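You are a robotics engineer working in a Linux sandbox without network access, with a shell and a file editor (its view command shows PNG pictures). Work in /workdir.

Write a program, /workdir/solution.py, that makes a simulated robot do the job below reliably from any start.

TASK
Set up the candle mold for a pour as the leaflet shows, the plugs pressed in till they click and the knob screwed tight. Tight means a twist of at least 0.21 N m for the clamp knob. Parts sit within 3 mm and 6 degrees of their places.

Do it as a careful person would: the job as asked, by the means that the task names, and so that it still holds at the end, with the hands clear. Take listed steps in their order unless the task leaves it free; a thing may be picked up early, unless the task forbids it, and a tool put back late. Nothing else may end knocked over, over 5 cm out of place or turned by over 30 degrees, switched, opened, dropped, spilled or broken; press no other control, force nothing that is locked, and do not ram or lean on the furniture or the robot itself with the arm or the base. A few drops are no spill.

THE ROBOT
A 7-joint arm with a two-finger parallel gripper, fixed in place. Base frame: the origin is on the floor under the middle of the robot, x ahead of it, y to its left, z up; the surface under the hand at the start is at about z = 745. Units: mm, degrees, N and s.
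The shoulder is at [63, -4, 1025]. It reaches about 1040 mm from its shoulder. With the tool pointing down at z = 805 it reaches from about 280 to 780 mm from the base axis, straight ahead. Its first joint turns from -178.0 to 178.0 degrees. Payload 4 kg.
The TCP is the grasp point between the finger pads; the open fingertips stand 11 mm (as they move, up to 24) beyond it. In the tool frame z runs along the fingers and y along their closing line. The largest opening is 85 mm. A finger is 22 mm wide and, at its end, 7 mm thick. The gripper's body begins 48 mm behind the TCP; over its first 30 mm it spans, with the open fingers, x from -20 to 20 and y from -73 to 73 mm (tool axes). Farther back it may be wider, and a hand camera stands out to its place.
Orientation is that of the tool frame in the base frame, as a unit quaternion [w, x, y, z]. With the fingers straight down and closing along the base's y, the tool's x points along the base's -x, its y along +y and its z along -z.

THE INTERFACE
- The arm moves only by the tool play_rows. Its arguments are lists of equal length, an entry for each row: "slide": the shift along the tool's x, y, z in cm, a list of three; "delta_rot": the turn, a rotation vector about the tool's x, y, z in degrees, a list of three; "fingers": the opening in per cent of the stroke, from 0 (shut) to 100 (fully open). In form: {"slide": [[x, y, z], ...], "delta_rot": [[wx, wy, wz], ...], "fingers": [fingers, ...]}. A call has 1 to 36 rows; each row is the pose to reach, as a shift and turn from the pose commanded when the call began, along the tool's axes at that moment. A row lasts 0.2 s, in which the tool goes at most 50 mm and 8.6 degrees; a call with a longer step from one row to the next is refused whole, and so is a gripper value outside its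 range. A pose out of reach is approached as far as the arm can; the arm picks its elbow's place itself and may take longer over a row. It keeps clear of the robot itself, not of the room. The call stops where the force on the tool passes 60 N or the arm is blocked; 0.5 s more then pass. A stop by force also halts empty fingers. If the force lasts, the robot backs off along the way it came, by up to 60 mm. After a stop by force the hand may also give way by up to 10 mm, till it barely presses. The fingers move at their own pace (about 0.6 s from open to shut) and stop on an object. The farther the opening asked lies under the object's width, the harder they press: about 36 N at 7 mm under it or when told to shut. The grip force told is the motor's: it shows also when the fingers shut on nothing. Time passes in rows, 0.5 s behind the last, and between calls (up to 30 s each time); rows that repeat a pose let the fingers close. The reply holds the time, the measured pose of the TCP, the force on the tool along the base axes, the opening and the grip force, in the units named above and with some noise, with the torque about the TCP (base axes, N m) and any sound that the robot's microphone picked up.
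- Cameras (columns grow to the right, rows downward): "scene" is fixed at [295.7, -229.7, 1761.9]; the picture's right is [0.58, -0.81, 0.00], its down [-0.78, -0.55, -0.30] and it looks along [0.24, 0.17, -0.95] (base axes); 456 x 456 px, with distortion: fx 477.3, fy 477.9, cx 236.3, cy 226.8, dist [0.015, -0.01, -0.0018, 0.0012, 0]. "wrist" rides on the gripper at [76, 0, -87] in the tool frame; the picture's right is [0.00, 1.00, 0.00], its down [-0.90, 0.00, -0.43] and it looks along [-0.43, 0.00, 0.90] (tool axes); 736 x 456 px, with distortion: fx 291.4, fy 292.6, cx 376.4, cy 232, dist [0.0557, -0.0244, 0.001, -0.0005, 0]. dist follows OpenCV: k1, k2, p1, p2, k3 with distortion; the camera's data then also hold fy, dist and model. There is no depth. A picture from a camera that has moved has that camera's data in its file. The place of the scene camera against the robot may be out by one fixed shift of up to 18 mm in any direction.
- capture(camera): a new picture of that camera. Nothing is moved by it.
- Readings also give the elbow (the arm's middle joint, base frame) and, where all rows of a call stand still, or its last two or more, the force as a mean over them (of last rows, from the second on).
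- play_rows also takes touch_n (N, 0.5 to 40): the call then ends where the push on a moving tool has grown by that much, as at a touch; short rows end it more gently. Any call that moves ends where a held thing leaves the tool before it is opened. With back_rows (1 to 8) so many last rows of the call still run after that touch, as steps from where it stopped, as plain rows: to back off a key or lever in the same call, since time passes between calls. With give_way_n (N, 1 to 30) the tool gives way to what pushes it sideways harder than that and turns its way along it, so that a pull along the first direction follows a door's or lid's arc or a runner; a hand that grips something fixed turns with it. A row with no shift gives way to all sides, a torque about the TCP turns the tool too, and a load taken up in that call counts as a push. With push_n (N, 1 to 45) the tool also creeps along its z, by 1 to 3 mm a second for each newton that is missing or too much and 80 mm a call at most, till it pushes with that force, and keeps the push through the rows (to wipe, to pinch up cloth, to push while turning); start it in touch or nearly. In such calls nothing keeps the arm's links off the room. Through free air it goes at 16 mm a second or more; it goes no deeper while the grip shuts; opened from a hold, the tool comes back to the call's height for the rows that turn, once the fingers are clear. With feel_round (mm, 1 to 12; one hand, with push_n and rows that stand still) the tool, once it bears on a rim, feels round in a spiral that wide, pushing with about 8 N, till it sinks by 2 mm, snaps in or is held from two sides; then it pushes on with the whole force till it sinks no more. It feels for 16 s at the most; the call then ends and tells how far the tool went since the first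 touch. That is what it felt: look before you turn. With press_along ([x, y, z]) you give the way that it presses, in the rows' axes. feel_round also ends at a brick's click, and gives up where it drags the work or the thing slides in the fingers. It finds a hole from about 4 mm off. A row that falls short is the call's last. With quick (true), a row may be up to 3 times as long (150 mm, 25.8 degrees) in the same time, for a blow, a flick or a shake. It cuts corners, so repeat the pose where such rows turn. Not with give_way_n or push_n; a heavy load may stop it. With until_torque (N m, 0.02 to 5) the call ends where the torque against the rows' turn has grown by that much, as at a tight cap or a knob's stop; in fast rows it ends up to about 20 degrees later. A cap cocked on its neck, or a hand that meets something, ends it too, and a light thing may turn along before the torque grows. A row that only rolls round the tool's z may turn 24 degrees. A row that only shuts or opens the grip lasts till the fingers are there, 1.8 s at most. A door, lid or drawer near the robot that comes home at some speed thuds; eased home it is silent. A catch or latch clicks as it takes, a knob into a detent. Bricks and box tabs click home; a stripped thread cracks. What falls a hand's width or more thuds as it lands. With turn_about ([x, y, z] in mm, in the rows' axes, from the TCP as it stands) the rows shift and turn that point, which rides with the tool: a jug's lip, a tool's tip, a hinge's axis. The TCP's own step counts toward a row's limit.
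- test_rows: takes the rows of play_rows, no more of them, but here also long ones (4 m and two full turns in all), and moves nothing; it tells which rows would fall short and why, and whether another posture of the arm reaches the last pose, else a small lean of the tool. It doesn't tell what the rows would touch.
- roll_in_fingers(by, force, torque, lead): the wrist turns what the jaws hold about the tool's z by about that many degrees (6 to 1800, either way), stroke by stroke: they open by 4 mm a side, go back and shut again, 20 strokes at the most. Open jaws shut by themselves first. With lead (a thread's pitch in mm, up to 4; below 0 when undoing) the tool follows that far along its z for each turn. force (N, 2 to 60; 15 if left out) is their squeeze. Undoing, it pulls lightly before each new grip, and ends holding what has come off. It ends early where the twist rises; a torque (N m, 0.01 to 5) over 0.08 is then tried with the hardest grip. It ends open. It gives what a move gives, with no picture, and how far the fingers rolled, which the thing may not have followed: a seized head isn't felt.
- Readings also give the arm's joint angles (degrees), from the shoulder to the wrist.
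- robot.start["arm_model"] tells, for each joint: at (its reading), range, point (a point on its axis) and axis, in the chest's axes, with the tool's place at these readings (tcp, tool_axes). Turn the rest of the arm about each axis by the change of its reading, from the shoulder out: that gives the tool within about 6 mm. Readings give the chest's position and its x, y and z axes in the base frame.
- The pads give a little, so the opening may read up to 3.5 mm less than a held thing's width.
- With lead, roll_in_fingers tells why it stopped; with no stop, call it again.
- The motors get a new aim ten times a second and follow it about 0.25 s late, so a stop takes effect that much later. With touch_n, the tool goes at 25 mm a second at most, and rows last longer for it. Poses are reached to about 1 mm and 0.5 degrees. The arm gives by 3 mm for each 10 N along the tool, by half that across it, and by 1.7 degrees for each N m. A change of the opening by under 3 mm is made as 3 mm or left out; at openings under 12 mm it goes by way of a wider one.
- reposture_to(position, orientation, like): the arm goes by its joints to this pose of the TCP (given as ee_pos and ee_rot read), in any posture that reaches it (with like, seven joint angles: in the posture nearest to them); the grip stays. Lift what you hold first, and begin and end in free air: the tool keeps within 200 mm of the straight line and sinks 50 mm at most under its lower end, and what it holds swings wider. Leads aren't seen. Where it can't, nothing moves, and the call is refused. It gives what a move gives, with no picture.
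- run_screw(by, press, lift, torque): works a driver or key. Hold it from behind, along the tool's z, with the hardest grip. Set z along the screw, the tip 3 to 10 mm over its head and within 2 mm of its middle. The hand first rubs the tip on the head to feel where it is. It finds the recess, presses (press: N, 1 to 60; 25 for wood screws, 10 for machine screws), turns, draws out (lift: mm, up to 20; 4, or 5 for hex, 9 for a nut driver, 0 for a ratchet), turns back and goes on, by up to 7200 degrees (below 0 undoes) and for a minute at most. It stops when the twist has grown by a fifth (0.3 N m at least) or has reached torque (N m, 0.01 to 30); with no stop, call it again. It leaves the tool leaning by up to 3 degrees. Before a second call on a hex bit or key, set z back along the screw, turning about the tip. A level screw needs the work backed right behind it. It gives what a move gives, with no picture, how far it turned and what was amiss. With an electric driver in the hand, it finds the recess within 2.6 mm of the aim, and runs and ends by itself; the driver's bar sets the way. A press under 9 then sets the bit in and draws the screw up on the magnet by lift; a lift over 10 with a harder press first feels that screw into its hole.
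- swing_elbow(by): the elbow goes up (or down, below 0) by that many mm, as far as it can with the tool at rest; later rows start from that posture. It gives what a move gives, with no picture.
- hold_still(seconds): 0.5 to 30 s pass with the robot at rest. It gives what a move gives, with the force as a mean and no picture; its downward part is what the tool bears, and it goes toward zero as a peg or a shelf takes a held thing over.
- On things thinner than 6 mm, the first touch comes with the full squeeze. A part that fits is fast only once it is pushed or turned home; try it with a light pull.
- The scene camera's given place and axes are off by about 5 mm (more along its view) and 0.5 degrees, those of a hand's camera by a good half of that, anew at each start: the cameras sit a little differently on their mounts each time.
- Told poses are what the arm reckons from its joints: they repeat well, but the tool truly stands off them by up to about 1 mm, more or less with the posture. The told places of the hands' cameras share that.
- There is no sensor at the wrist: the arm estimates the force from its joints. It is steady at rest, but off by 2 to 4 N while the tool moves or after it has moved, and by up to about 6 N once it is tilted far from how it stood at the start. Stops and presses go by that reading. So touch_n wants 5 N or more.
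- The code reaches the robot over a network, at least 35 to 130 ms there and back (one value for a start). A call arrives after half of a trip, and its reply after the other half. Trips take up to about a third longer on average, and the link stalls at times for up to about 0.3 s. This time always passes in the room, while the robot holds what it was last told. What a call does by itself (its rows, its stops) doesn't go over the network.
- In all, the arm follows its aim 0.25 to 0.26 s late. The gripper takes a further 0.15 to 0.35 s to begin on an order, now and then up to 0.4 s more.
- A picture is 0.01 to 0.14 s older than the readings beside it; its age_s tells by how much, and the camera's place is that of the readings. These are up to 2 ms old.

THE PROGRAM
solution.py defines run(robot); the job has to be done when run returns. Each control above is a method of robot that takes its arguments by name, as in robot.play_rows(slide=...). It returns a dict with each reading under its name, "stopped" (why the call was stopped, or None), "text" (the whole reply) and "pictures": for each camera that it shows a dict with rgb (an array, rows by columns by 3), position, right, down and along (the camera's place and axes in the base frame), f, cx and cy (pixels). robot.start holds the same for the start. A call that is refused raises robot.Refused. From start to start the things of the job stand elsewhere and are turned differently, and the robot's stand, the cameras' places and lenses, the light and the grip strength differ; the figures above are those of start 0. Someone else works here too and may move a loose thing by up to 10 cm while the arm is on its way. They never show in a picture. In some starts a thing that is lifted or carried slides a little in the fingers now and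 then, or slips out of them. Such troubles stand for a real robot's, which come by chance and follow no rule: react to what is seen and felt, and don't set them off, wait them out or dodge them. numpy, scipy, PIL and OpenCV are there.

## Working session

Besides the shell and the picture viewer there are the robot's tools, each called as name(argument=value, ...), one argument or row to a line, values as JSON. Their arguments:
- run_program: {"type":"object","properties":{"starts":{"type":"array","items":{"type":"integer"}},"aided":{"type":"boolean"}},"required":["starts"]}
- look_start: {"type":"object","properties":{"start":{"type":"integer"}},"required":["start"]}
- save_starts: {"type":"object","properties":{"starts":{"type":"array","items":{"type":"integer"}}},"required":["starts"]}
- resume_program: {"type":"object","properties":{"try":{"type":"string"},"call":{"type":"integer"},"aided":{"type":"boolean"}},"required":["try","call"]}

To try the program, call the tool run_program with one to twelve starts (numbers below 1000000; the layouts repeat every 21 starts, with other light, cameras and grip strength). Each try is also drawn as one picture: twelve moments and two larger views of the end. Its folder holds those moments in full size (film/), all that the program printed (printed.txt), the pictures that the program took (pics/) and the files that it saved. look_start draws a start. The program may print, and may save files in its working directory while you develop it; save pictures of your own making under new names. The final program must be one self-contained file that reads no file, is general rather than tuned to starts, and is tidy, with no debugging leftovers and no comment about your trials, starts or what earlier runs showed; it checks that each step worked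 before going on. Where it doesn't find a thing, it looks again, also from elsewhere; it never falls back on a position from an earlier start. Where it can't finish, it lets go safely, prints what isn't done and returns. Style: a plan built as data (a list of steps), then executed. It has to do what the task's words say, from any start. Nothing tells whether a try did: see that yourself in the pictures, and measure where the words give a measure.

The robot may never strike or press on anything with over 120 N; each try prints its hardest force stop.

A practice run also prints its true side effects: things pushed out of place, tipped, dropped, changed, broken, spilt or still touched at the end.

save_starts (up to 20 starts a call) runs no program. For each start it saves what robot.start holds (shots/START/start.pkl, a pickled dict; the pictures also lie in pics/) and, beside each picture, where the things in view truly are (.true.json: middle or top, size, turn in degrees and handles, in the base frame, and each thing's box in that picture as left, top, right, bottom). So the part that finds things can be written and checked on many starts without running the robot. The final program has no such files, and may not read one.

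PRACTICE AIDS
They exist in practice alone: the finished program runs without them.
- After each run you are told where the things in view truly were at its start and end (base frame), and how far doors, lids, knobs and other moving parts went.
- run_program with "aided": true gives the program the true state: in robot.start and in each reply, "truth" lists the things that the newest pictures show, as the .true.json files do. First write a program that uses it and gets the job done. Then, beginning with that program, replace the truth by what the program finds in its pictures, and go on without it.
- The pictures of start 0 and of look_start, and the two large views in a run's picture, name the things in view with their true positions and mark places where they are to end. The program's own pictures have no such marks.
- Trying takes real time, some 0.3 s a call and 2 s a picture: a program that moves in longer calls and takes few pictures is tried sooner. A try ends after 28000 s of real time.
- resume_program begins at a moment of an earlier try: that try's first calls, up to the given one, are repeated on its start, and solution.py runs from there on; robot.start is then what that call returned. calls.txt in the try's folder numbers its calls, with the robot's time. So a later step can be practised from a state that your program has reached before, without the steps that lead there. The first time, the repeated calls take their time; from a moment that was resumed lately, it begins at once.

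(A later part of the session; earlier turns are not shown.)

View /workdir/w/m0.png

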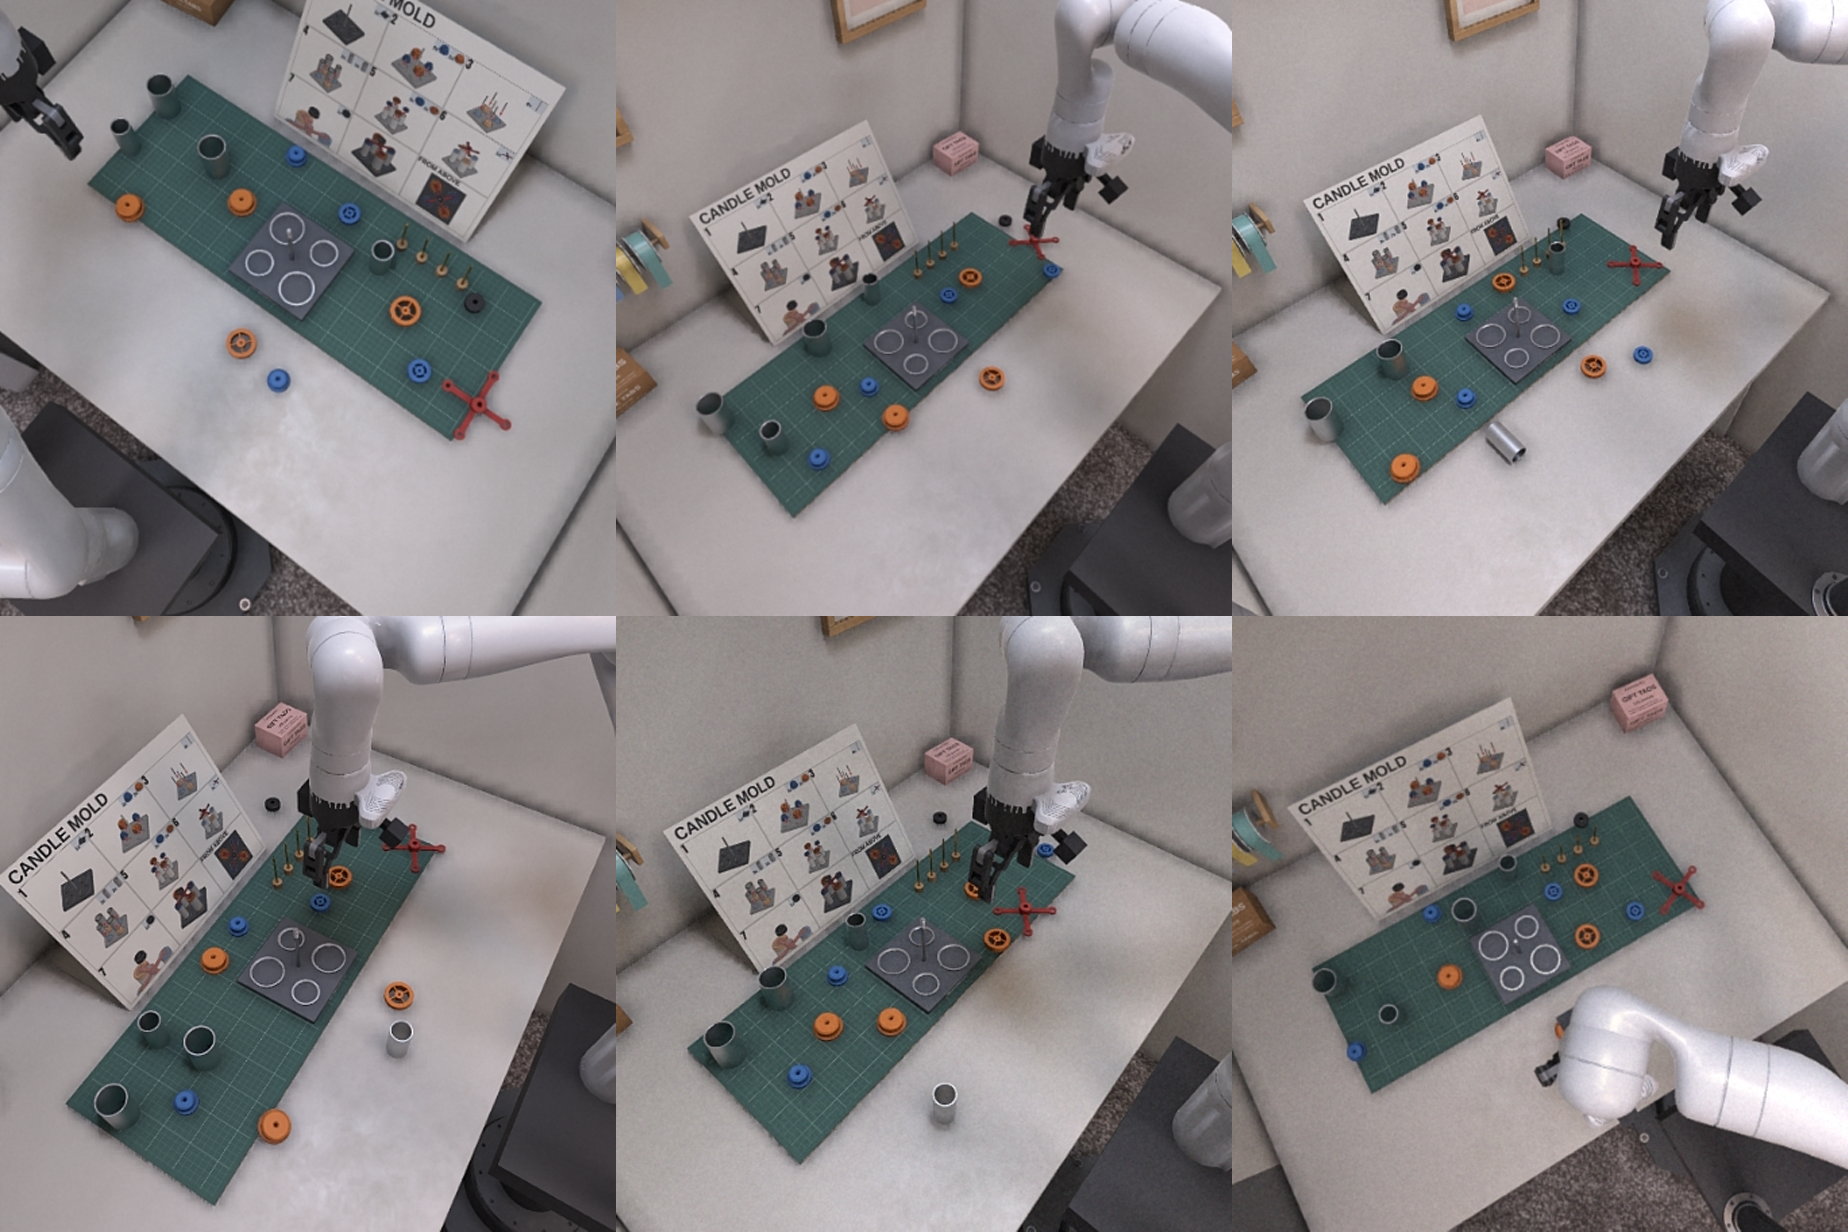

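View /workdir/w/m6.png

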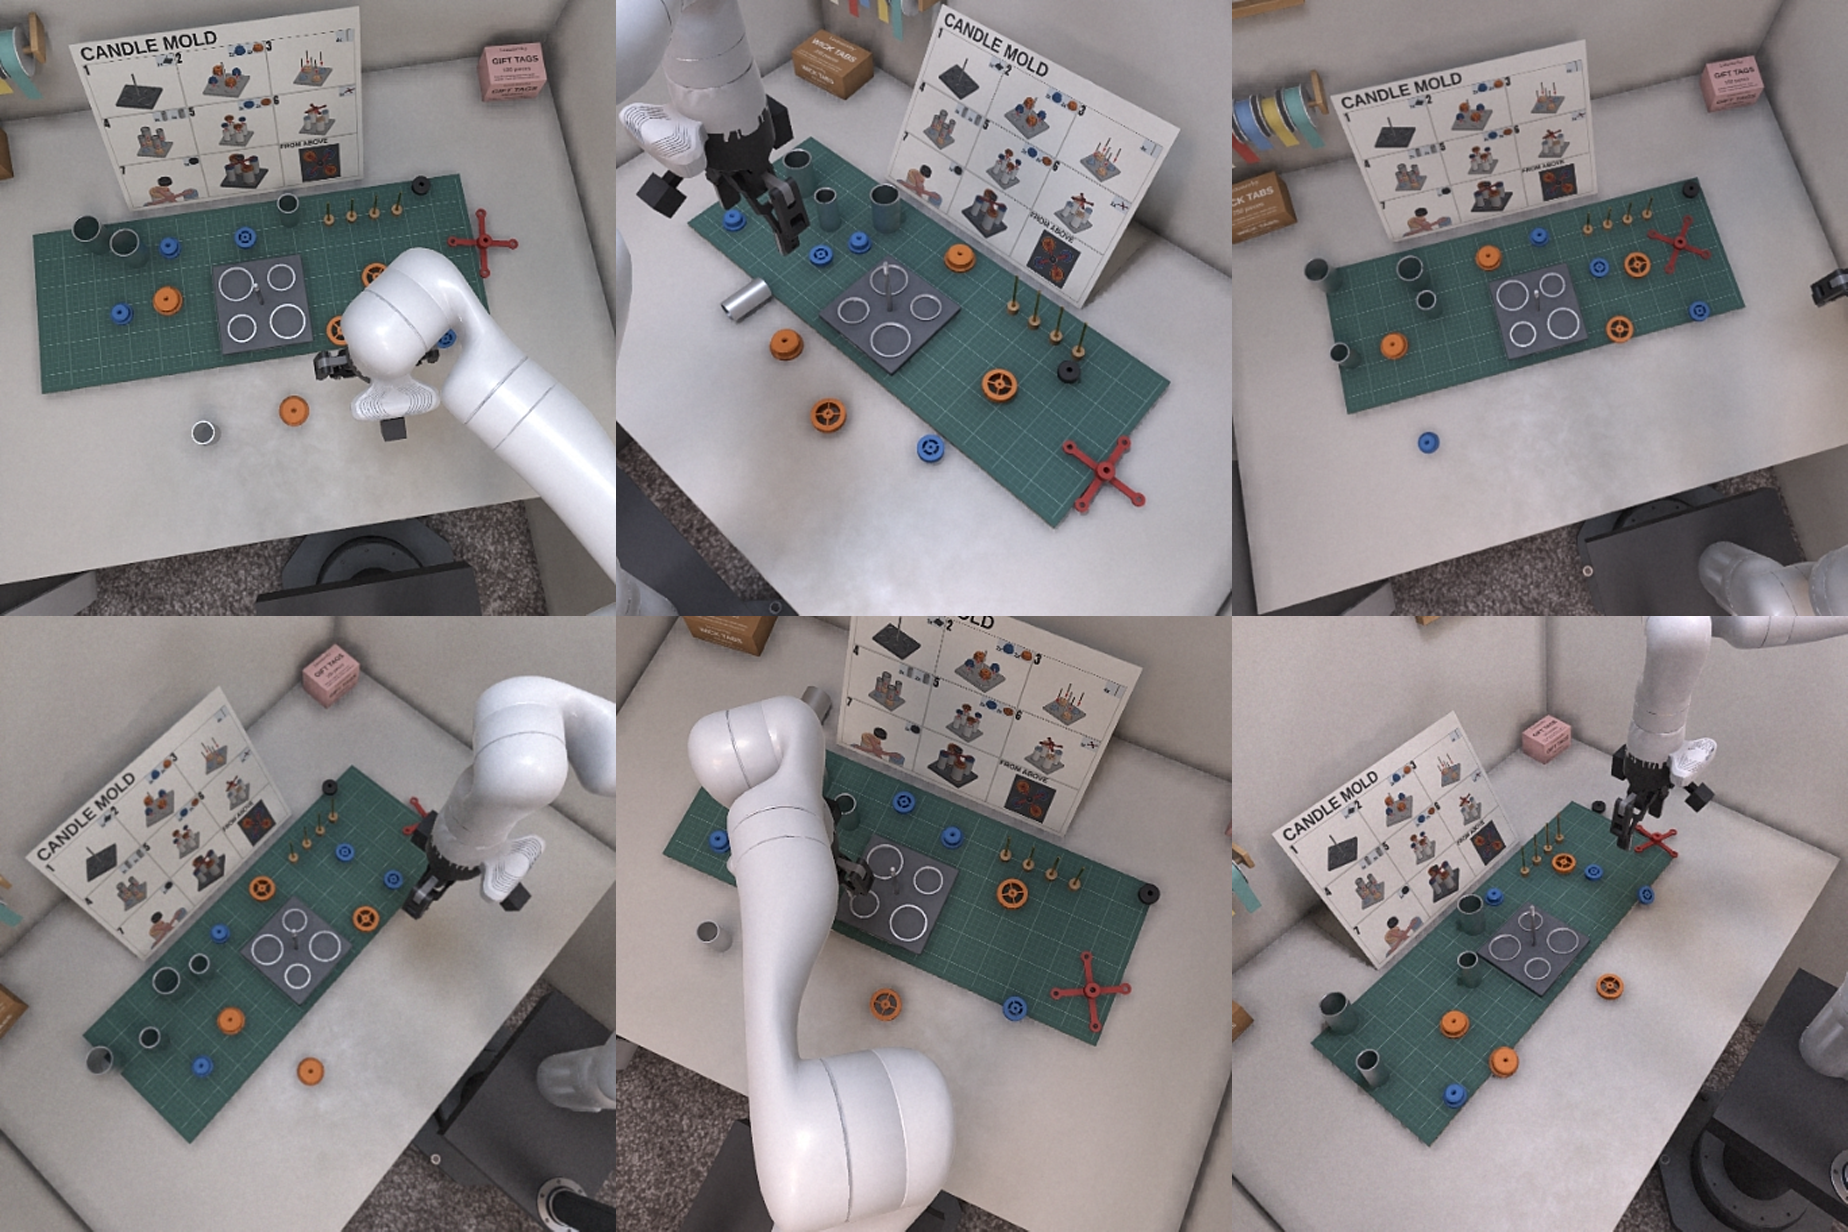

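View /workdir/w/m12.png

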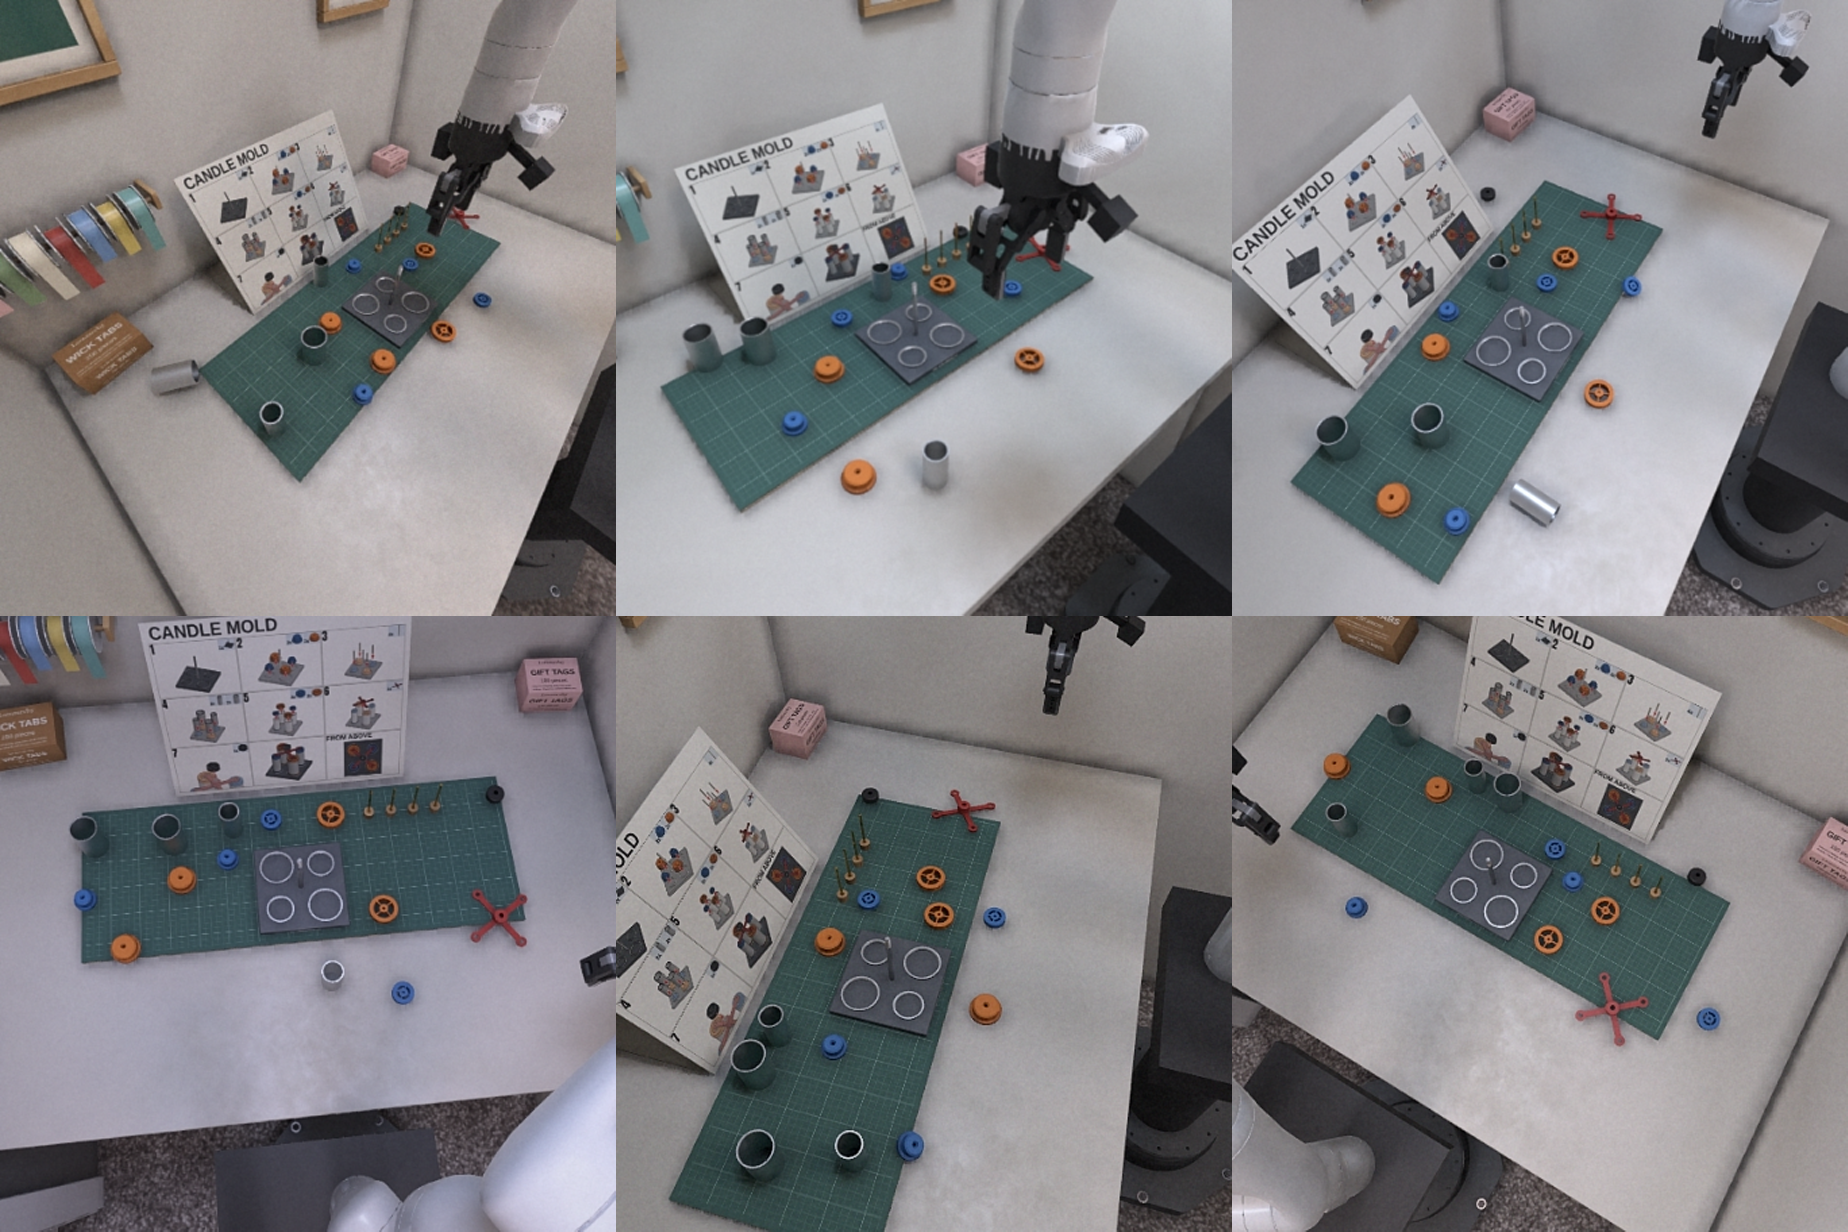

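```bash
cd /workdir && cat > w/a.py <<'E'
import pickle, json, cv2, numpy as np, collections
by=collections.defaultdict(list)
for i in range(20):
    T={}
    for c in ('scene','wrist'):
        for t in json.load(open(f'shots/{i}/pics/000_{c}.true.json'))['things']:
            T[(t['name'],tuple(t['centre']))]=t
    for k,t in sorted(T.items()):
        by[t['name']].append((i,t))
for n,l in by.items():
    print('==',n,len(l), l[0][1]['size'], [k for k in l[0][1]])
    c=np.array([t['centre'] for i,t in l]); print(' range',c.min(0),c.max(0), 'r',np.hypot(c[:,0],c[:,1]).min().round(),np.hypot(c[:,0],c[:,1]).max().round())
    for i,t in l:
        if (t['tilt']>0 and n!='wick pin') or n in('clamp cross','clamp knob') or 'base' in n or (n=='wick pin' and t['tilt']!=2): print('  ',i,t['centre'],t['size'],t['yaw'],t['tilt'],t['foot_top_z'])
for i in range(20):
    print(i,[(t['centre'],t['yaw'],t['tilt']) for j,t in by['wick pin'] if j==i])
E
python3 w/a.py
```

```text
== clamp cross 20 [95.0, 95.0, 16.0] ['name', 'centre', 'size', 'yaw', 'tilt', 'foot_top_z']
 range [ 492. -342.  758.] [681. -62. 762.] r 535.0 727.0
   0 [555.0, -342.0, 762.0] [95.0, 95.0, 16.0] -42.0 8 [744.0, 779.0]
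   1 [638.0, -316.0, 759.0] [95.0, 95.0, 16.0] -81.0 7 [745.0, 773.0]
   2 [603.0, -144.0, 762.0] [95.0, 95.0, 16.0] -1.0 0 [754.0, 770.0]
   3 [525.0, -262.0, 762.0] [95.0, 95.0, 16.0] -17.0 0 [754.0, 770.0]
   4 [511.0, -187.0, 762.0] [95.0, 95.0, 16.0] 86.0 0 [754.0, 770.0]
   5 [531.0, -62.0, 762.0] [95.0, 95.0, 16.0] 159.0 0 [754.0, 770.0]
   6 [681.0, -255.0, 760.0] [95.0, 95.0, 16.0] -144.0 7 [745.0, 776.0]
   7 [586.0, -296.0, 761.0] [95.0, 95.0, 16.0] -132.0 8 [745.0, 778.0]
   8 [637.0, -108.0, 762.0] [95.0, 95.0, 16.0] 7.0 0 [754.0, 770.0]
   9 [560.0, -244.0, 761.0] [95.0, 95.0, 16.0] -63.0 8 [745.0, 778.0]
   10 [561.0, -202.0, 762.0] [95.0, 95.0, 16.0] -17.0 0 [754.0, 770.0]
   11 [541.0, -244.0, 761.0] [95.0, 95.0, 16.0] 120.0 8 [745.0, 778.0]
   12 [624.0, -324.0, 758.0] [95.0, 95.0, 16.0] 92.0 6 [745.0, 772.0]
   13 [602.0, -122.0, 762.0] [95.0, 95.0, 16.0] 115.0 0 [754.0, 770.0]
   14 [592.0, -116.0, 762.0] [95.0, 95.0, 16.0] 71.0 0 [754.0, 770.0]
   15 [492.0, -294.0, 762.0] [95.0, 95.0, 16.0] 78.0 0 [754.0, 770.0]
   16 [559.0, -201.0, 761.0] [95.0, 95.0, 16.0] 76.0 8 [745.0, 776.0]
   17 [492.0, -247.0, 762.0] [95.0, 95.0, 16.0] -93.0 0 [754.0, 770.0]
   18 [517.0, -195.0, 762.0] [95.0, 95.0, 16.0] -100.0 0 [754.0, 770.0]
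   19 [600.0, -187.0, 762.0] [95.0, 95.0, 16.0] 7.0 0 [754.0, 770.0]
== slim centering ring 40 [37.0, 37.0, 16.0] ['name', 'centre', 'size', 'yaw', 'tilt', 'foot_top_z', 'box']
 range [ 379. -397.  753.] [749. 314. 762.] r 395.0 766.0
   6 [528.0, -154.0, 759.0] [37.0, 37.0, 16.0] -45.0 42 [736.0, 783.0]
   11 [478.0, -93.0, 759.0] [37.0, 37.0, 16.0] -45.0 37 [737.0, 781.0]
   14 [477.0, 28.0, 758.0] [37.0, 37.0, 16.0] 107.0 31 [739.0, 777.0]
   19 [470.0, -67.0, 757.0] [37.0, 37.0, 16.0] -166.0 19 [742.0, 771.0]
== slim mold plug 40 [38.0, 38.0, 20.0] ['name', 'centre', 'size', 'yaw', 'tilt', 'foot_top_z', 'box']
 range [399. -78. 755.] [759. 659. 764.] r 409.0 872.0
   16 [479.0, 425.0, 762.0] [38.0, 38.0, 20.0] -58.0 28 [741.0, 784.0]
== slim mold tube 40 [35.0, 35.0, 70.0] ['name', 'centre', 'size', 'yaw', 'tilt', 'foot_top_z', 'box']
 range [356. -84. 762.] [783. 559. 789.] r 391.0 813.0
   2 [476.0, 358.0, 763.0] [35.0, 35.0, 70.0] -90.0 90 [741.0, 784.0]
   7 [448.0, 270.0, 763.0] [35.0, 35.0, 70.0] -94.0 90 [740.0, 785.0]
   14 [426.0, 458.0, 762.0] [35.0, 35.0, 70.0] -93.0 90 [737.0, 787.0]
== wick pin 74 [4.0, 4.0, 87.0] ['name', 'centre', 'size', 'yaw', 'tilt', 'foot_top_z', 'box']
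 range [ 710. -214.  797.] [760. 156. 797.] r 710.0 777.0
== wide centering ring 40 [49.0, 49.0, 16.0] ['name', 'centre', 'size', 'yaw', 'tilt', 'foot_top_z', 'box']
 range [ 396. -165.  753.] [763. 253. 762.] r 402.0 771.0
== wide mold plug 24 [50.0, 50.0, 20.0] ['name', 'centre', 'size', 'yaw', 'tilt', 'foot_top_z', 'box']
 range [402. 113. 755.] [706. 562. 764.] r 459.0 829.0
   3 [469.0, 337.0, 760.0] [50.0, 50.0, 20.0] -96.0 14 [744.0, 777.0]
   11 [478.0, 349.0, 762.0] [50.0, 50.0, 20.0] -101.0 19 [743.0, 781.0]
== wide mold tube 40 [47.0, 47.0, 70.0] ['name', 'centre', 'size', 'yaw', 'tilt', 'foot_top_z', 'box']
 range [619. 102. 768.] [811. 637. 789.] r 685.0 952.0
   10 [811.0, 411.0, 768.0] [47.0, 47.0, 70.0] 90.0 90 [739.0, 796.0]
   12 [776.0, 504.0, 768.0] [47.0, 47.0, 70.0] 148.0 90 [739.0, 796.0]
   18 [787.0, 438.0, 785.0] [47.0, 47.0, 70.0] 37.0 14 [743.0, 827.0]
== clamp knob 2 [32.0, 32.0, 18.0] ['name', 'centre', 'size', 'yaw', 'tilt', 'foot_top_z', 'box']
 range [ 737. -214.  763.] [ 759. -164.  763.] r 755.0 789.0
   8 [737.0, -164.0, 763.0] [32.0, 32.0, 18.0] -63.0 0 [754.0, 772.0]
   12 [759.0, -214.0, 763.0] [32.0, 32.0, 18.0] 160.0 0 [754.0, 772.0]
0 [([710.0, -214.0, 797.0], -90.0, 2), ([710.0, -174.0, 797.0], -90.0, 2), ([710.0, -134.0, 797.0], -90.0, 2), ([710.0, -94.0, 797.0], -90.0, 2)]
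1 [([760.0, -164.0, 797.0], -90.0, 2), ([760.0, -124.0, 797.0], -90.0, 2), ([760.0, -84.0, 797.0], -90.0, 2), ([760.0, -44.0, 797.0], -90.0, 2)]
2 [([760.0, -64.0, 797.0], -90.0, 2), ([760.0, -24.0, 797.0], -90.0, 2), ([760.0, 16.0, 797.0], -90.0, 2), ([760.0, 56.0, 797.0], -90.0, 2)]
3 [([710.0, -164.0, 797.0], -90.0, 2), ([710.0, -124.0, 797.0], -90.0, 2), ([710.0, -84.0, 797.0], -90.0, 2), ([710.0, -44.0, 797.0], -90.0, 2)]
4 [([710.0, -214.0, 797.0], -90.0, 2), ([710.0, -174.0, 797.0], -90.0, 2), ([710.0, -134.0, 797.0], -90.0, 2), ([710.0, -94.0, 797.0], -90.0, 2)]
5 [([710.0, 76.0, 797.0], -90.0, 2), ([710.0, 116.0, 797.0], -90.0, 2), ([710.0, 156.0, 797.0], -90.0, 2)]
6 [([760.0, -114.0, 797.0], -90.0, 2), ([760.0, -74.0, 797.0], -90.0, 2), ([760.0, -34.0, 797.0], -90.0, 2), ([760.0, 6.0, 797.0], -90.0, 2)]
7 [([710.0, -164.0, 797.0], -90.0, 2), ([710.0, -124.0, 797.0], -90.0, 2), ([710.0, -84.0, 797.0], -90.0, 2), ([710.0, -44.0, 797.0], -90.0, 2)]
8 [([710.0, -64.0, 797.0], -90.0, 2), ([710.0, -24.0, 797.0], -90.0, 2)]
9 [([710.0, -114.0, 797.0], -90.0, 2), ([710.0, -74.0, 797.0], -90.0, 2), ([710.0, -34.0, 797.0], -90.0, 2), ([710.0, 6.0, 797.0], -90.0, 2)]
10 [([710.0, -114.0, 797.0], -90.0, 2), ([710.0, -74.0, 797.0], -90.0, 2), ([710.0, -34.0, 797.0], -90.0, 2), ([710.0, 6.0, 797.0], -90.0, 2)]
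11 [([710.0, -114.0, 797.0], -90.0, 2), ([710.0, -74.0, 797.0], -90.0, 2), ([710.0, -34.0, 797.0], -90.0, 2), ([710.0, 6.0, 797.0], -90.0, 2)]
12 [([710.0, -164.0, 797.0], -90.0, 2), ([710.0, -44.0, 797.0], -90.0, 2)]
13 [([710.0, 26.0, 797.0], -90.0, 2), ([710.0, 66.0, 797.0], -90.0, 2), ([710.0, 106.0, 797.0], -90.0, 2)]
14 [([710.0, -14.0, 797.0], -90.0, 2), ([710.0, 26.0, 797.0], -90.0, 2), ([710.0, 66.0, 797.0], -90.0, 2), ([710.0, 106.0, 797.0], -90.0, 2)]
15 [([710.0, -214.0, 797.0], -90.0, 2), ([710.0, -174.0, 797.0], -90.0, 2), ([710.0, -134.0, 797.0], -90.0, 2), ([710.0, -94.0, 797.0], -90.0, 2)]
16 [([710.0, -64.0, 797.0], -90.0, 2), ([710.0, -24.0, 797.0], -90.0, 2), ([710.0, 16.0, 797.0], -90.0, 2), ([710.0, 56.0, 797.0], -90.0, 2)]
17 [([710.0, -214.0, 797.0], -90.0, 2), ([710.0, -174.0, 797.0], -90.0, 2), ([710.0, -134.0, 797.0], -90.0, 2), ([710.0, -94.0, 797.0], -90.0, 2)]
18 [([710.0, -114.0, 797.0], -90.0, 2), ([710.0, -74.0, 797.0], -90.0, 2), ([710.0, -34.0, 797.0], -90.0, 2), ([710.0, 6.0, 797.0], -90.0, 2)]
19 [([710.0, -114.0, 797.0], -90.0, 2), ([710.0, -74.0, 797.0], -90.0, 2), ([710.0, -34.0, 797.0], -90.0, 2), ([710.0, 6.0, 797.0], -90.0, 2)]
```

```bash
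cd /workdir && cat > w/geo.py <<'E'
import numpy as np, json, cv2, pickle
def ray(cam,u,v):
    K=np.array([[cam['f'],0,cam['cx']],[0,cam['fy'],cam['cy']],[0,0,1.]])
    p=cv2.undistortPoints(np.array([[[u,v]]],float),K,np.array(cam['dist'],float)).ravel()
    d=np.array(cam['right'])*p[0]+np.array(cam['down'])*p[1]+np.array(cam['along'])
    return d/np.linalg.norm(d)
def onz(cam,u,v,z):
    d=ray(cam,u,v); o=np.array(cam['position']); return o+d*(z-o[2])/d[2]
def tri(obs):
    A=np.zeros((3,3));b=np.zeros(3)
    for cam,u,v in obs:
        d=ray(cam,u,v);M=np.eye(3)-np.outer(d,d);A+=M;b+=M@np.array(cam['position'])
    return np.linalg.solve(A,b)
E
cat > w/a.py <<'E'
import sys; sys.path.insert(0,'w')
from geo import *
c=json.load(open('shots/0/pics/000_scene.json'))
for n,(u,v,z) in dict(lbl=(508,215,745),lbr=(862,448,745),m1=(348,140,754),m2=(1002,560,754),m3=(838,815,754),m4=(163,342,754),post=(540,478,764),b1=(524,375,764),b2=(657,463,764),b3=(560,590,764),b4=(425,497,764),knob=(879,560,772)).items():
    print(n,onz(c,u/2.5,v/2.5,z).round())
for z in (950,1000,1050): print(onz(c,1047/2.5,162/2.5,z))
E
python3 w/a.py
```

```text
lbl [800. 229. 745.]
lbr [ 791. -183.  745.]
m1 [772. 405. 754.]
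m2 [ 767. -340.  754.]
m3 [ 495. -340.  754.]
m4 [498. 407. 754.]
post [590.  36. 764.]
b1 [664. 108. 764.]
b2 [663. -41. 764.]
b3 [516. -40. 764.]
b4 [516. 109. 764.]
knob [ 697. -251.  772.]
[ 983.81926189 -183.02392256  950.        ]
[ 941.4421673  -185.89841926 1000.        ]
[ 899.06507272 -188.77291596 1050.        ]
```

```bash
cd /workdir && cat > w/explib.py <<'E'
import numpy as np, pickle, cv2
from scipy.spatial.transform import Rotation as Rot
def quat_R(q): return Rot.from_quat([q[1],q[2],q[3],q[0]]).as_matrix()
def R_quat(R):
    x,y,z,w=Rot.from_matrix(R).as_quat(); return [w,x,y,z]
def rot(axis,deg): 
    a=np.array(axis,float); return Rot.from_rotvec(a/np.linalg.norm(a)*np.radians(deg)).as_matrix()
DOWN=np.diag([-1.,1,-1])
CAM_P=np.array([76.,0,-87])
class Arm:
    def __init__(s,robot):
        s.r=robot; s.last=robot.start; s.p=np.array(s.last['ee_pos'],float); s.R=quat_R(s.last['ee_rot']); s.f=100.; s.shots=[]
    def sync(s):
        s.p=np.array(s.last['ee_pos'],float); s.R=quat_R(s.last['ee_rot'])
    def rows(s,poses,**kw):
        sl=[(s.R.T@(p-s.p)/10).tolist() for p,R,f in poses]
        dr=[np.degrees(Rot.from_matrix(s.R.T@R).as_rotvec()).tolist() for p,R,f in poses]
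        s.last=s.r.play_rows(slide=sl,delta_rot=dr,fingers=[float(f) for p,R,f in poses],**kw)
        s.p,s.R,s.f=poses[-1]
        e=np.array(s.last['ee_pos'])-s.p
        er=np.degrees(Rot.from_matrix(s.R.T@quat_R(s.last['ee_rot'])).as_rotvec())
        print('rows',len(poses),'t',s.last['time'],'pos',s.last['ee_pos'],'err',e.round(1),er.round(2),'J',s.last['joint angles'],'F',s.last['wrist_force'],'w',s.last['gripper_width'],s.last['stopped'])
        if s.last['stopped'] or np.linalg.norm(e)>5: print(s.last['text']); s.sync()
        return s.last
    def move(s,p,R=None,f=None,step=40,astep=8,hold=1,**kw):
        p=np.array(p,float); R=s.R if R is None else R; f=s.f if f is None else f
        rv=Rot.from_matrix(s.R.T@R).as_rotvec()
        n=max(1,int(np.ceil(max(np.linalg.norm(p-s.p)/step,np.degrees(np.linalg.norm(rv))/astep))))
        poses=[(s.p+(p-s.p)*k/n,s.R@Rot.from_rotvec(rv*k/n).as_matrix(),f) for k in range(1,n+1)]+[(p,R,f)]*hold
        for i in range(0,len(poses),36):
            r=s.rows(poses[i:i+36],**kw)
            if r['stopped']: break
        return r
    def shot(s,cam='wrist'):
        r=s.r.capture(camera=cam); s.shots.append(r); return r
    def save(s,name='shots.pkl'):
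        pickle.dump(s.shots,open(name,'wb'))
E
cat > w/e1.py <<'E'
def run(robot):
    a=Arm(robot)
    print(robot.start.get('truth'))
    n=np.array([-.866,0,.5]); up=np.array([.5,0,.866]); b=np.array([795,22,745.])
    R=rot([0,1,0],-34.5)@DOWN
    for h in (225,145,85):
        ys=(160,22,-115) if h!=145 else (-115,22,160)
        for y in ys:
            c=b+up*h+n*165; c[1]=y
            if h==85:
                R=rot([0,1,0],-20)@DOWN; c=np.array([700,y,945.])
            a.move(c-R@CAM_P,R)
            r=a.shot()
    print(r['text'], r.keys(), r['truth'])
    a.save()
E
cat w/explib.py w/e1.py > solution.py
```

```text
(no output)
```

run_program(
  starts=[0],
  aided=true,
)

```text
start 0: the program ran to its end; ended at 16 s after 18 calls; force stops 0; side effects: none; picture: runs/002_start0/film.png
truly, at the start (base frame, mm): wick pin middle [710.0, -94.0, 797.0], turned -90.0 degrees; wide mold tube middle [645.0, 253.0, 789.0], turned -125.0 degrees; wide centering ring middle [416.0, 21.0, 753.0], turned 139.0 degrees; wick pin middle [710.0, -134.0, 797.0], turned -90.0 degrees; slim mold tube middle [659.0, -84.0, 789.0], turned -56.0 degrees; slim centering ring middle [704.0, 9.0, 762.0], turned -37.0 degrees; wick pin middle [710.0, -174.0, 797.0], turned -90.0 degrees; slim mold tube middle [585.0, 403.0, 789.0], turned 145.0 degrees; slim centering ring middle [545.0, -238.0, 762.0], turned 177.0 degrees; wick pin middle [710.0, -214.0, 797.0], turned -90.0 degrees; wide mold tube middle [687.0, 402.0, 789.0], turned -164.0 degrees; wide centering ring middle [615.0, -165.0, 762.0], turned -90.0 degrees; clamp cross middle [555.0, -342.0, 762.0], turned -42.0 degrees; wide mold plug middle [493.0, 325.0, 764.0], turned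 -75.0 degrees; slim mold plug middle [404.0, -63.0, 755.0], turned -119.0 degrees; slim mold plug middle [743.0, 151.0, 764.0], turned -79.0 degrees
truly, at the end (base frame, mm): wide mold tube middle [645.0, 253.0, 789.0], turned -125.0 degrees; wide centering ring middle [416.0, 21.0, 753.0], turned 139.0 degrees; wick pin middle [710.0, -134.0, 797.0], turned -90.0 degrees; slim mold tube middle [659.0, -84.0, 789.0], turned -56.0 degrees; slim centering ring middle [704.0, 9.0, 762.0], turned -37.0 degrees; wick pin middle [710.0, -174.0, 797.0], turned -90.0 degrees; slim mold tube middle [585.0, 403.0, 789.0], turned 145.0 degrees; slim centering ring middle [545.0, -238.0, 762.0], turned 177.0 degrees; wick pin middle [710.0, -214.0, 797.0], turned -90.0 degrees; wide mold tube middle [687.0, 402.0, 789.0], turned -164.0 degrees; wide centering ring middle [615.0, -165.0, 762.0], turned -90.0 degrees; clamp cross middle [555.0, -342.0, 762.0], turned -42.0 degrees; wide mold plug middle [493.0, 325.0, 764.0], turned -75.0 degrees; slim mold plug middle [404.0, -63.0, 755.0], turned -119.0 degrees; slim mold plug middle [743.0, 151.0, 764.0], turned -79.0 degrees; wide mold plug middle [615.0, 174.0, 764.0], turned -105.0 degrees
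0, -115.2, 888.7] err [-0.2 -0.2 -0.5] [-0.21 -0.04  0.15] J [-23.7, 59.7, -38.2, 50.6, 35.0, 58.2, 173.7] F [0.8, 2.4, 1.9] w 85.3 None
taken dict_keys(['stopped', 'text', 'taken', 'truth', 'pictures']) [{'name': 'wick pin', 'centre': [710.0, -94.0, 797.0], 'size': [4.0, 4.0, 87.0], 'yaw': -90.0, 'tilt': 2, 'foot_top_z': [754.0, 841.0]}, {'name': 'wide mold tube', 'centre': [645.0, 253.0, 789.0], 'size': [47.0, 47.0, 70.0], 'yaw': -125.0, 'tilt': 0, 'foot_top_z': [754.0, 824.0]}, {'name': 'wide centering ring', 'centre': [416.0, 21.0, 753.0], 'size': [49.0, 49.0, 16.0], 'yaw': 139.0, 'tilt': 0, 'foot_top_z': [745.0, 761.0]}, {'name': 'wick pin', 'centre': [710.0, -134.0, 797.0], 'size': [4.0, 4.0, 87.0], 'yaw': -90.0, 'tilt': 2, 'foot_top_z': [754.0, 841.0]}, {'name': 'slim mold tube', 'centre': [659.0, -84.0, 789.0], 'size': [35.0, 35.0, 70.0], 'yaw': -56.0, 'tilt': 0, 'foot_top_z': [754.0, 824.0]}, {'name': 'slim centering ring', 'centre': [704.0, 9.0, 762.0], 'size': [37.0, 37.0, 16.0], 'yaw': -37.0, 'tilt': 0, 'foot_top_z': [754.0, 770.0]}, {'name': 'wick pin', 'centre': [710.0, -174.0, 797.0], 'size': [4.0, 4.0, 87.0], 'yaw': -90.0, 'tilt': 2, 'foot_top_z': [754.0, 841.0]}, {'name': 'slim mold tube', 'centre': [585.0, 403.0, 789.0], 'size': [35.0, 35.0, 70.0], 'yaw': 145.0, 'tilt': 0, 'foot_top_z': [754.0, 824.0]}, {'name': 'slim centering ring', 'centre': [545.0, -238.0, 762.0], 'size': [37.0, 37.0, 16.0], 'yaw': 177.0, 'tilt': 0, 'foot_top_z': [754.0, 770.0]}, {'name': 'wick pin', 'centre': [710.0, -214.0, 797.0], 'size': [4.0, 4.0, 87.0], 'yaw': -90.0, 'tilt': 2, 'foot_top_z': [754.0, 841.0]}, {'name': 'wide mold tube', 'centre': [687.0, 402.0, 789.0], 'size': [47.0, 47.0, 70.0], 'yaw': -164.0, 'tilt': 0, 'foot_top_z': [754.0, 824.0]}, {'name': 'wide centering ring',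 'centre': [615.0, -165.0, 762.0], 'size': [49.0, 49.0, 16.0], 'yaw': -90.0, 'tilt': 0, 'foot_top_z': [754.0, 770.0]}, {'name': 'clamp cross', 'centre': [555.0, -342.0, 762.0], 'size': [95.0, 95.0, 16.0], 'yaw': -42.0, 'tilt': 8, 'foot_top_z': [744.0, 779.0]}, {'name': 'wide mold plug', 'centre': [493.0, 325.0, 764.0], 'size': [50.0, 50.0, 20.0], 'yaw': -75.0, 'tilt': 0, 'foot_top_z': [754.0, 774.0]}, {'name': 'slim mold plug', 'centre': [404.0, -63.0, 755.0], 'size': [38.0, 38.0, 20.0], 'yaw': -119.0, 'tilt': 0, 'foot_top_z': [745.0, 765.0]}, {'name': 'slim mold plug', 'centre': [743.0, 151.0, 764.0], 'size': [38.0, 38.0, 20.0], 'yaw': -79.0, 'tilt': 0, 'foot_top_z': [754.0, 774.0]}]
```

```bash
cd /workdir && ls runs runs/002_start0 runs/002_start0/pics; cat runs/002_start0/printed.txt | cut -c1-260; cat runs/002_start0/calls.txt | cut -c1-200 | head; cat > w/a.py <<'E'
import pickle, cv2, numpy as np
S=pickle.load(open('runs/002_start0/shots.pkl','rb'))
ims=[s['pictures']['wrist']['rgb'][::-1,::-1,::-1] for s in S]
print(S[0]['taken'])
cv2.imwrite('w/m.png',np.vstack([np.hstack([cv2.resize(i,None,fx=.85,fy=.85,interpolation=cv2.INTER_AREA) for i in ims[k:k+3]]) for k in (0,3,6)]))
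E
python3 w/a.py
```

```text
runs:
002_start0

runs/002_start0:
calls.txt
film
film.png
pics
printed.txt
shots.pkl
solution.py

runs/002_start0/pics:
000_scene.json
000_scene.png
000_wrist.json
000_wrist.png
002_wrist.json
002_wrist.png
005_wrist.json
005_wrist.png
007_wrist.json
007_wrist.png
009_wrist.json
009_wrist.png
011_wrist.json
011_wrist.png
014_wrist.json
014_wrist.png
016_wrist.json
016_wrist.png
018_wrist.json
018_wrist.png
020_wrist.json
020_wrist.png
[{'name': 'wick pin', 'centre': [710.0, -94.0, 797.0], 'size': [4.0, 4.0, 87.0], 'yaw': -90.0, 'tilt': 2, 'foot_top_z': [754.0, 841.0]}, {'name': 'wide mold tube', 'centre': [645.0, 253.0, 789.0], 'size': [47.0, 47.0, 70.0], 'yaw': -125.0, 'tilt': 0, 'foot_top
rows 13 t 3.3 pos [876.7, 159.7, 992.9] err [ 0.2 -0.3 -0.8] [0.  0.2 0. ] J [13.0, 55.8, -2.8, 36.7, 12.3, 54.6, 161.9] F [1.5, 1.6, 1.9] w 85.3 None
rows 5 t 5.1 pos [876.3, 22.2, 993.5] err [-0.2  0.2 -0.2] [0.  0.2 0. ] J [-0.2, 51.9, -6.0, 44.9, 7.7, 49.2, 174.8] F [1.7, 1.7, 0.7] w 85.3 None
rows 5 t 6.7 pos [876.5, -115.4, 993.2] err [-0.  -0.4 -0.5] [-0.11  0.2   0.03] J [-22.2, 58.8, -42.8, 39.9, 38.0, 55.5, 175.5] F [0.5, 0.4, 1.4] w 85.3 None
rows 3 t 7.9 pos [836.0, -114.9, 924.5] err [-0.5  0.1  0.1] [0.   0.06 0.  ] J [-27.3, 55.6, -39.6, 61.3, 40.7, 39.6, 167.4] F [2.0, 0.4, 2.1] w 85.3 None
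rows 5 t 9.6 pos [836.1, 22.4, 924.9] err [-0.4  0.4  0.5] [-0.03  0.2  -0.11] J [-12.6, 52.5, -32.7, 64.4, 43.8, 38.6, 151.3] F [1.1, 0.9, 1.3] w 85.3 None
rows 5 t 11.4 pos [836.3, 160.5, 924.5] err [-0.2  0.5  0.1] [0.  0.2 0. ] J [3.4, 54.2, -27.8, 58.3, 45.9, 43.5, 139.6] F [1.7, 0.2, 1.5] w 85.3 None
rows 3 t 12.6 pos [801.0, 161.0, 889.6] err [-0.2  1.   0.4] [-0.23 -0.04  0.04] J [3.2, 60.0, -32.7, 47.2, 38.6, 61.0, 149.4] F [1.2, 0.8, 0.3] w 85.3 None
rows 5 t 14.2 pos [800.5, 21.5, 889.1] err [-0.7 -0.5 -0.1] [-0.23 -0.04  0.04] J [-11.5, 57.5, -35.3, 54.3, 37.0, 56.6, 159.8] F [0.5, 0.8, 1.3] w 85.3 None
rows 5 t 16.0 pos [801.0, -115.2, 888.7] err [-0.2 -0.2 -0.5] [-0.21 -0.04  0.15] J [-23.7, 59.7, -38.2, 50.6, 35.0, 58.2, 173.7] F [0.8, 2.4, 1.9] w 85.3 None
taken dict_keys(['stopped', 'text', 'taken', 'truth', 'pictures']) [{'name': 'wick pin', 'centre': [710.0, -94.0, 797.0], 'size': [4.0, 4.0, 87.0], 'yaw': -90.0, 'tilt': 2, 'foot_top_z': [754.0, 841.0]}, {'name': 'wide mold tube', 'centre': [645.0, 253.0, 789.
1 3.3 s play_rows
2 3.3 s capture
3 5.1 s play_rows
4 5.1 s capture
5 6.7 s play_rows
6 6.7 s capture
7 7.9 s play_rows
8 7.9 s capture
9 9.6 s play_rows
10 9.7 s capture
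```

View /workdir/w/m.png

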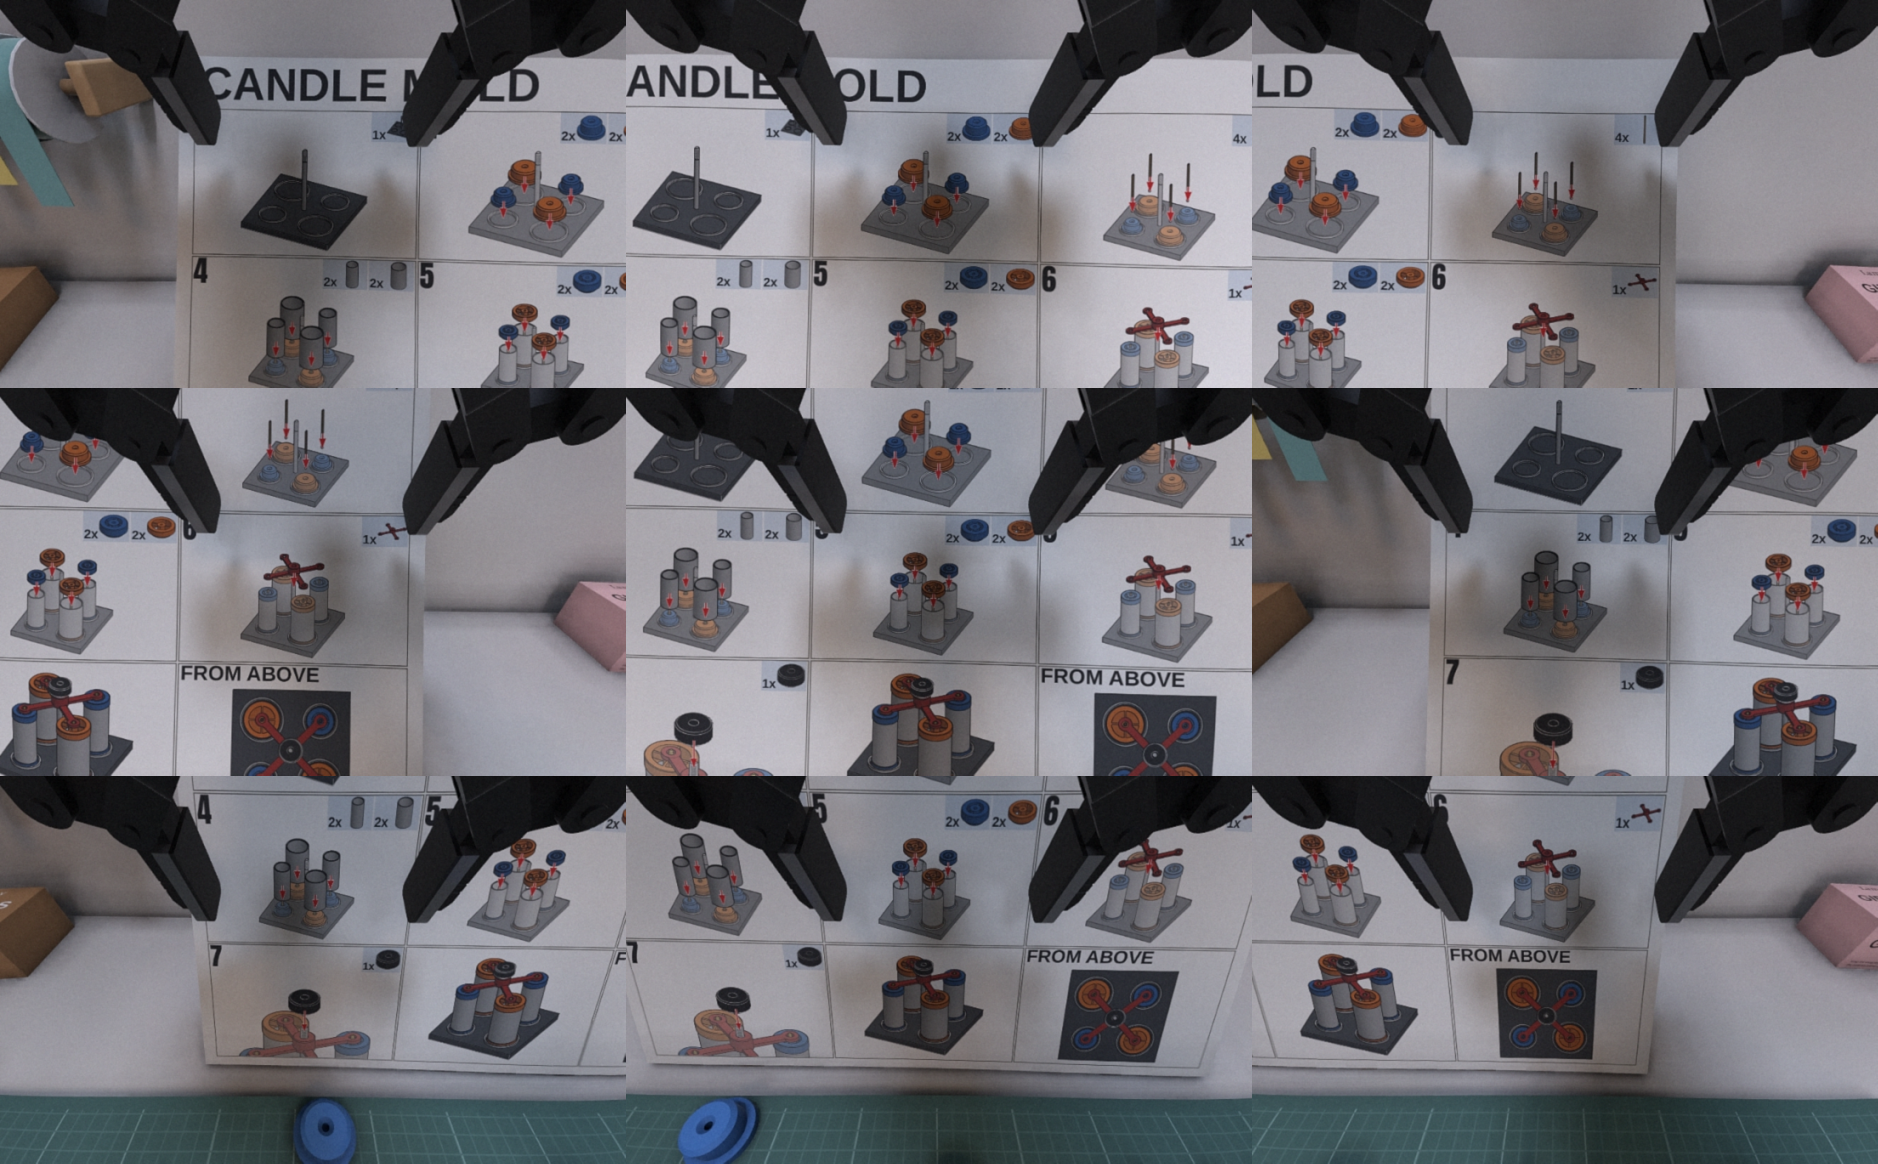

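```bash
cd /workdir && cat > w/a.py <<'E'
import pickle, cv2, numpy as np
S=pickle.load(open('runs/002_start0/shots.pkl','rb'))
ims=[s['pictures']['wrist']['rgb'][::-1,::-1,::-1] for s in S]
def c(i,x,y,w=180,h=150): return cv2.convertScaleAbs(cv2.resize(ims[i][y:y+h,x:x+w],None,fx=3.2,fy=3.2,interpolation=cv2.INTER_CUBIC),alpha=1.6)
cv2.imwrite('w/m.png',np.vstack([np.hstack([c(1,260,150),c(2,260,160),c(4,260,170)]),np.hstack([c(3,250,175),c(7,245,190),c(8,260,205)])]))
E
python3 w/a.py
cat > w/e1.py <<'E'
def run(robot):
    a=Arm(robot)
    things=[('wplug',[493,325,764]),('stube',[585,403,800]),('wtube',[645,253,800]),('wplug2',[615,174,764]),('base',[590,36,800]),('splug',[404,-63,755]),('wring',[615,-165,762]),('sring',[545,-238,762]),('cross',[555,-342,762]),('knob',[697,-251,763]),('pin',[710,-194,790])]
    for n,p in things:
        p=np.array(p,float)
        az=np.degrees(np.arctan2(p[1],p[0]-60))
        for yaw,tilt,h in ((-90,0,45),(-90,25,0)):
            R=rot([0,0,1],az+yaw)@rot([0,1,0],-tilt)@DOWN
            if tilt==0: t=p+[0,0,h+(40 if n in('base','pin') else 0)]
            else: t=p-R[:,2]*(70 if n not in('base','pin') else 100)
            a.move([t[0],t[1],930],R); a.move(t,R); r=a.shot(); r['name']=n; r['read']=a.last
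            a.move([t[0],t[1],930])
    a.save()
E
cat w/explib.py w/e1.py > solution.py
```

```text
(no output)
```

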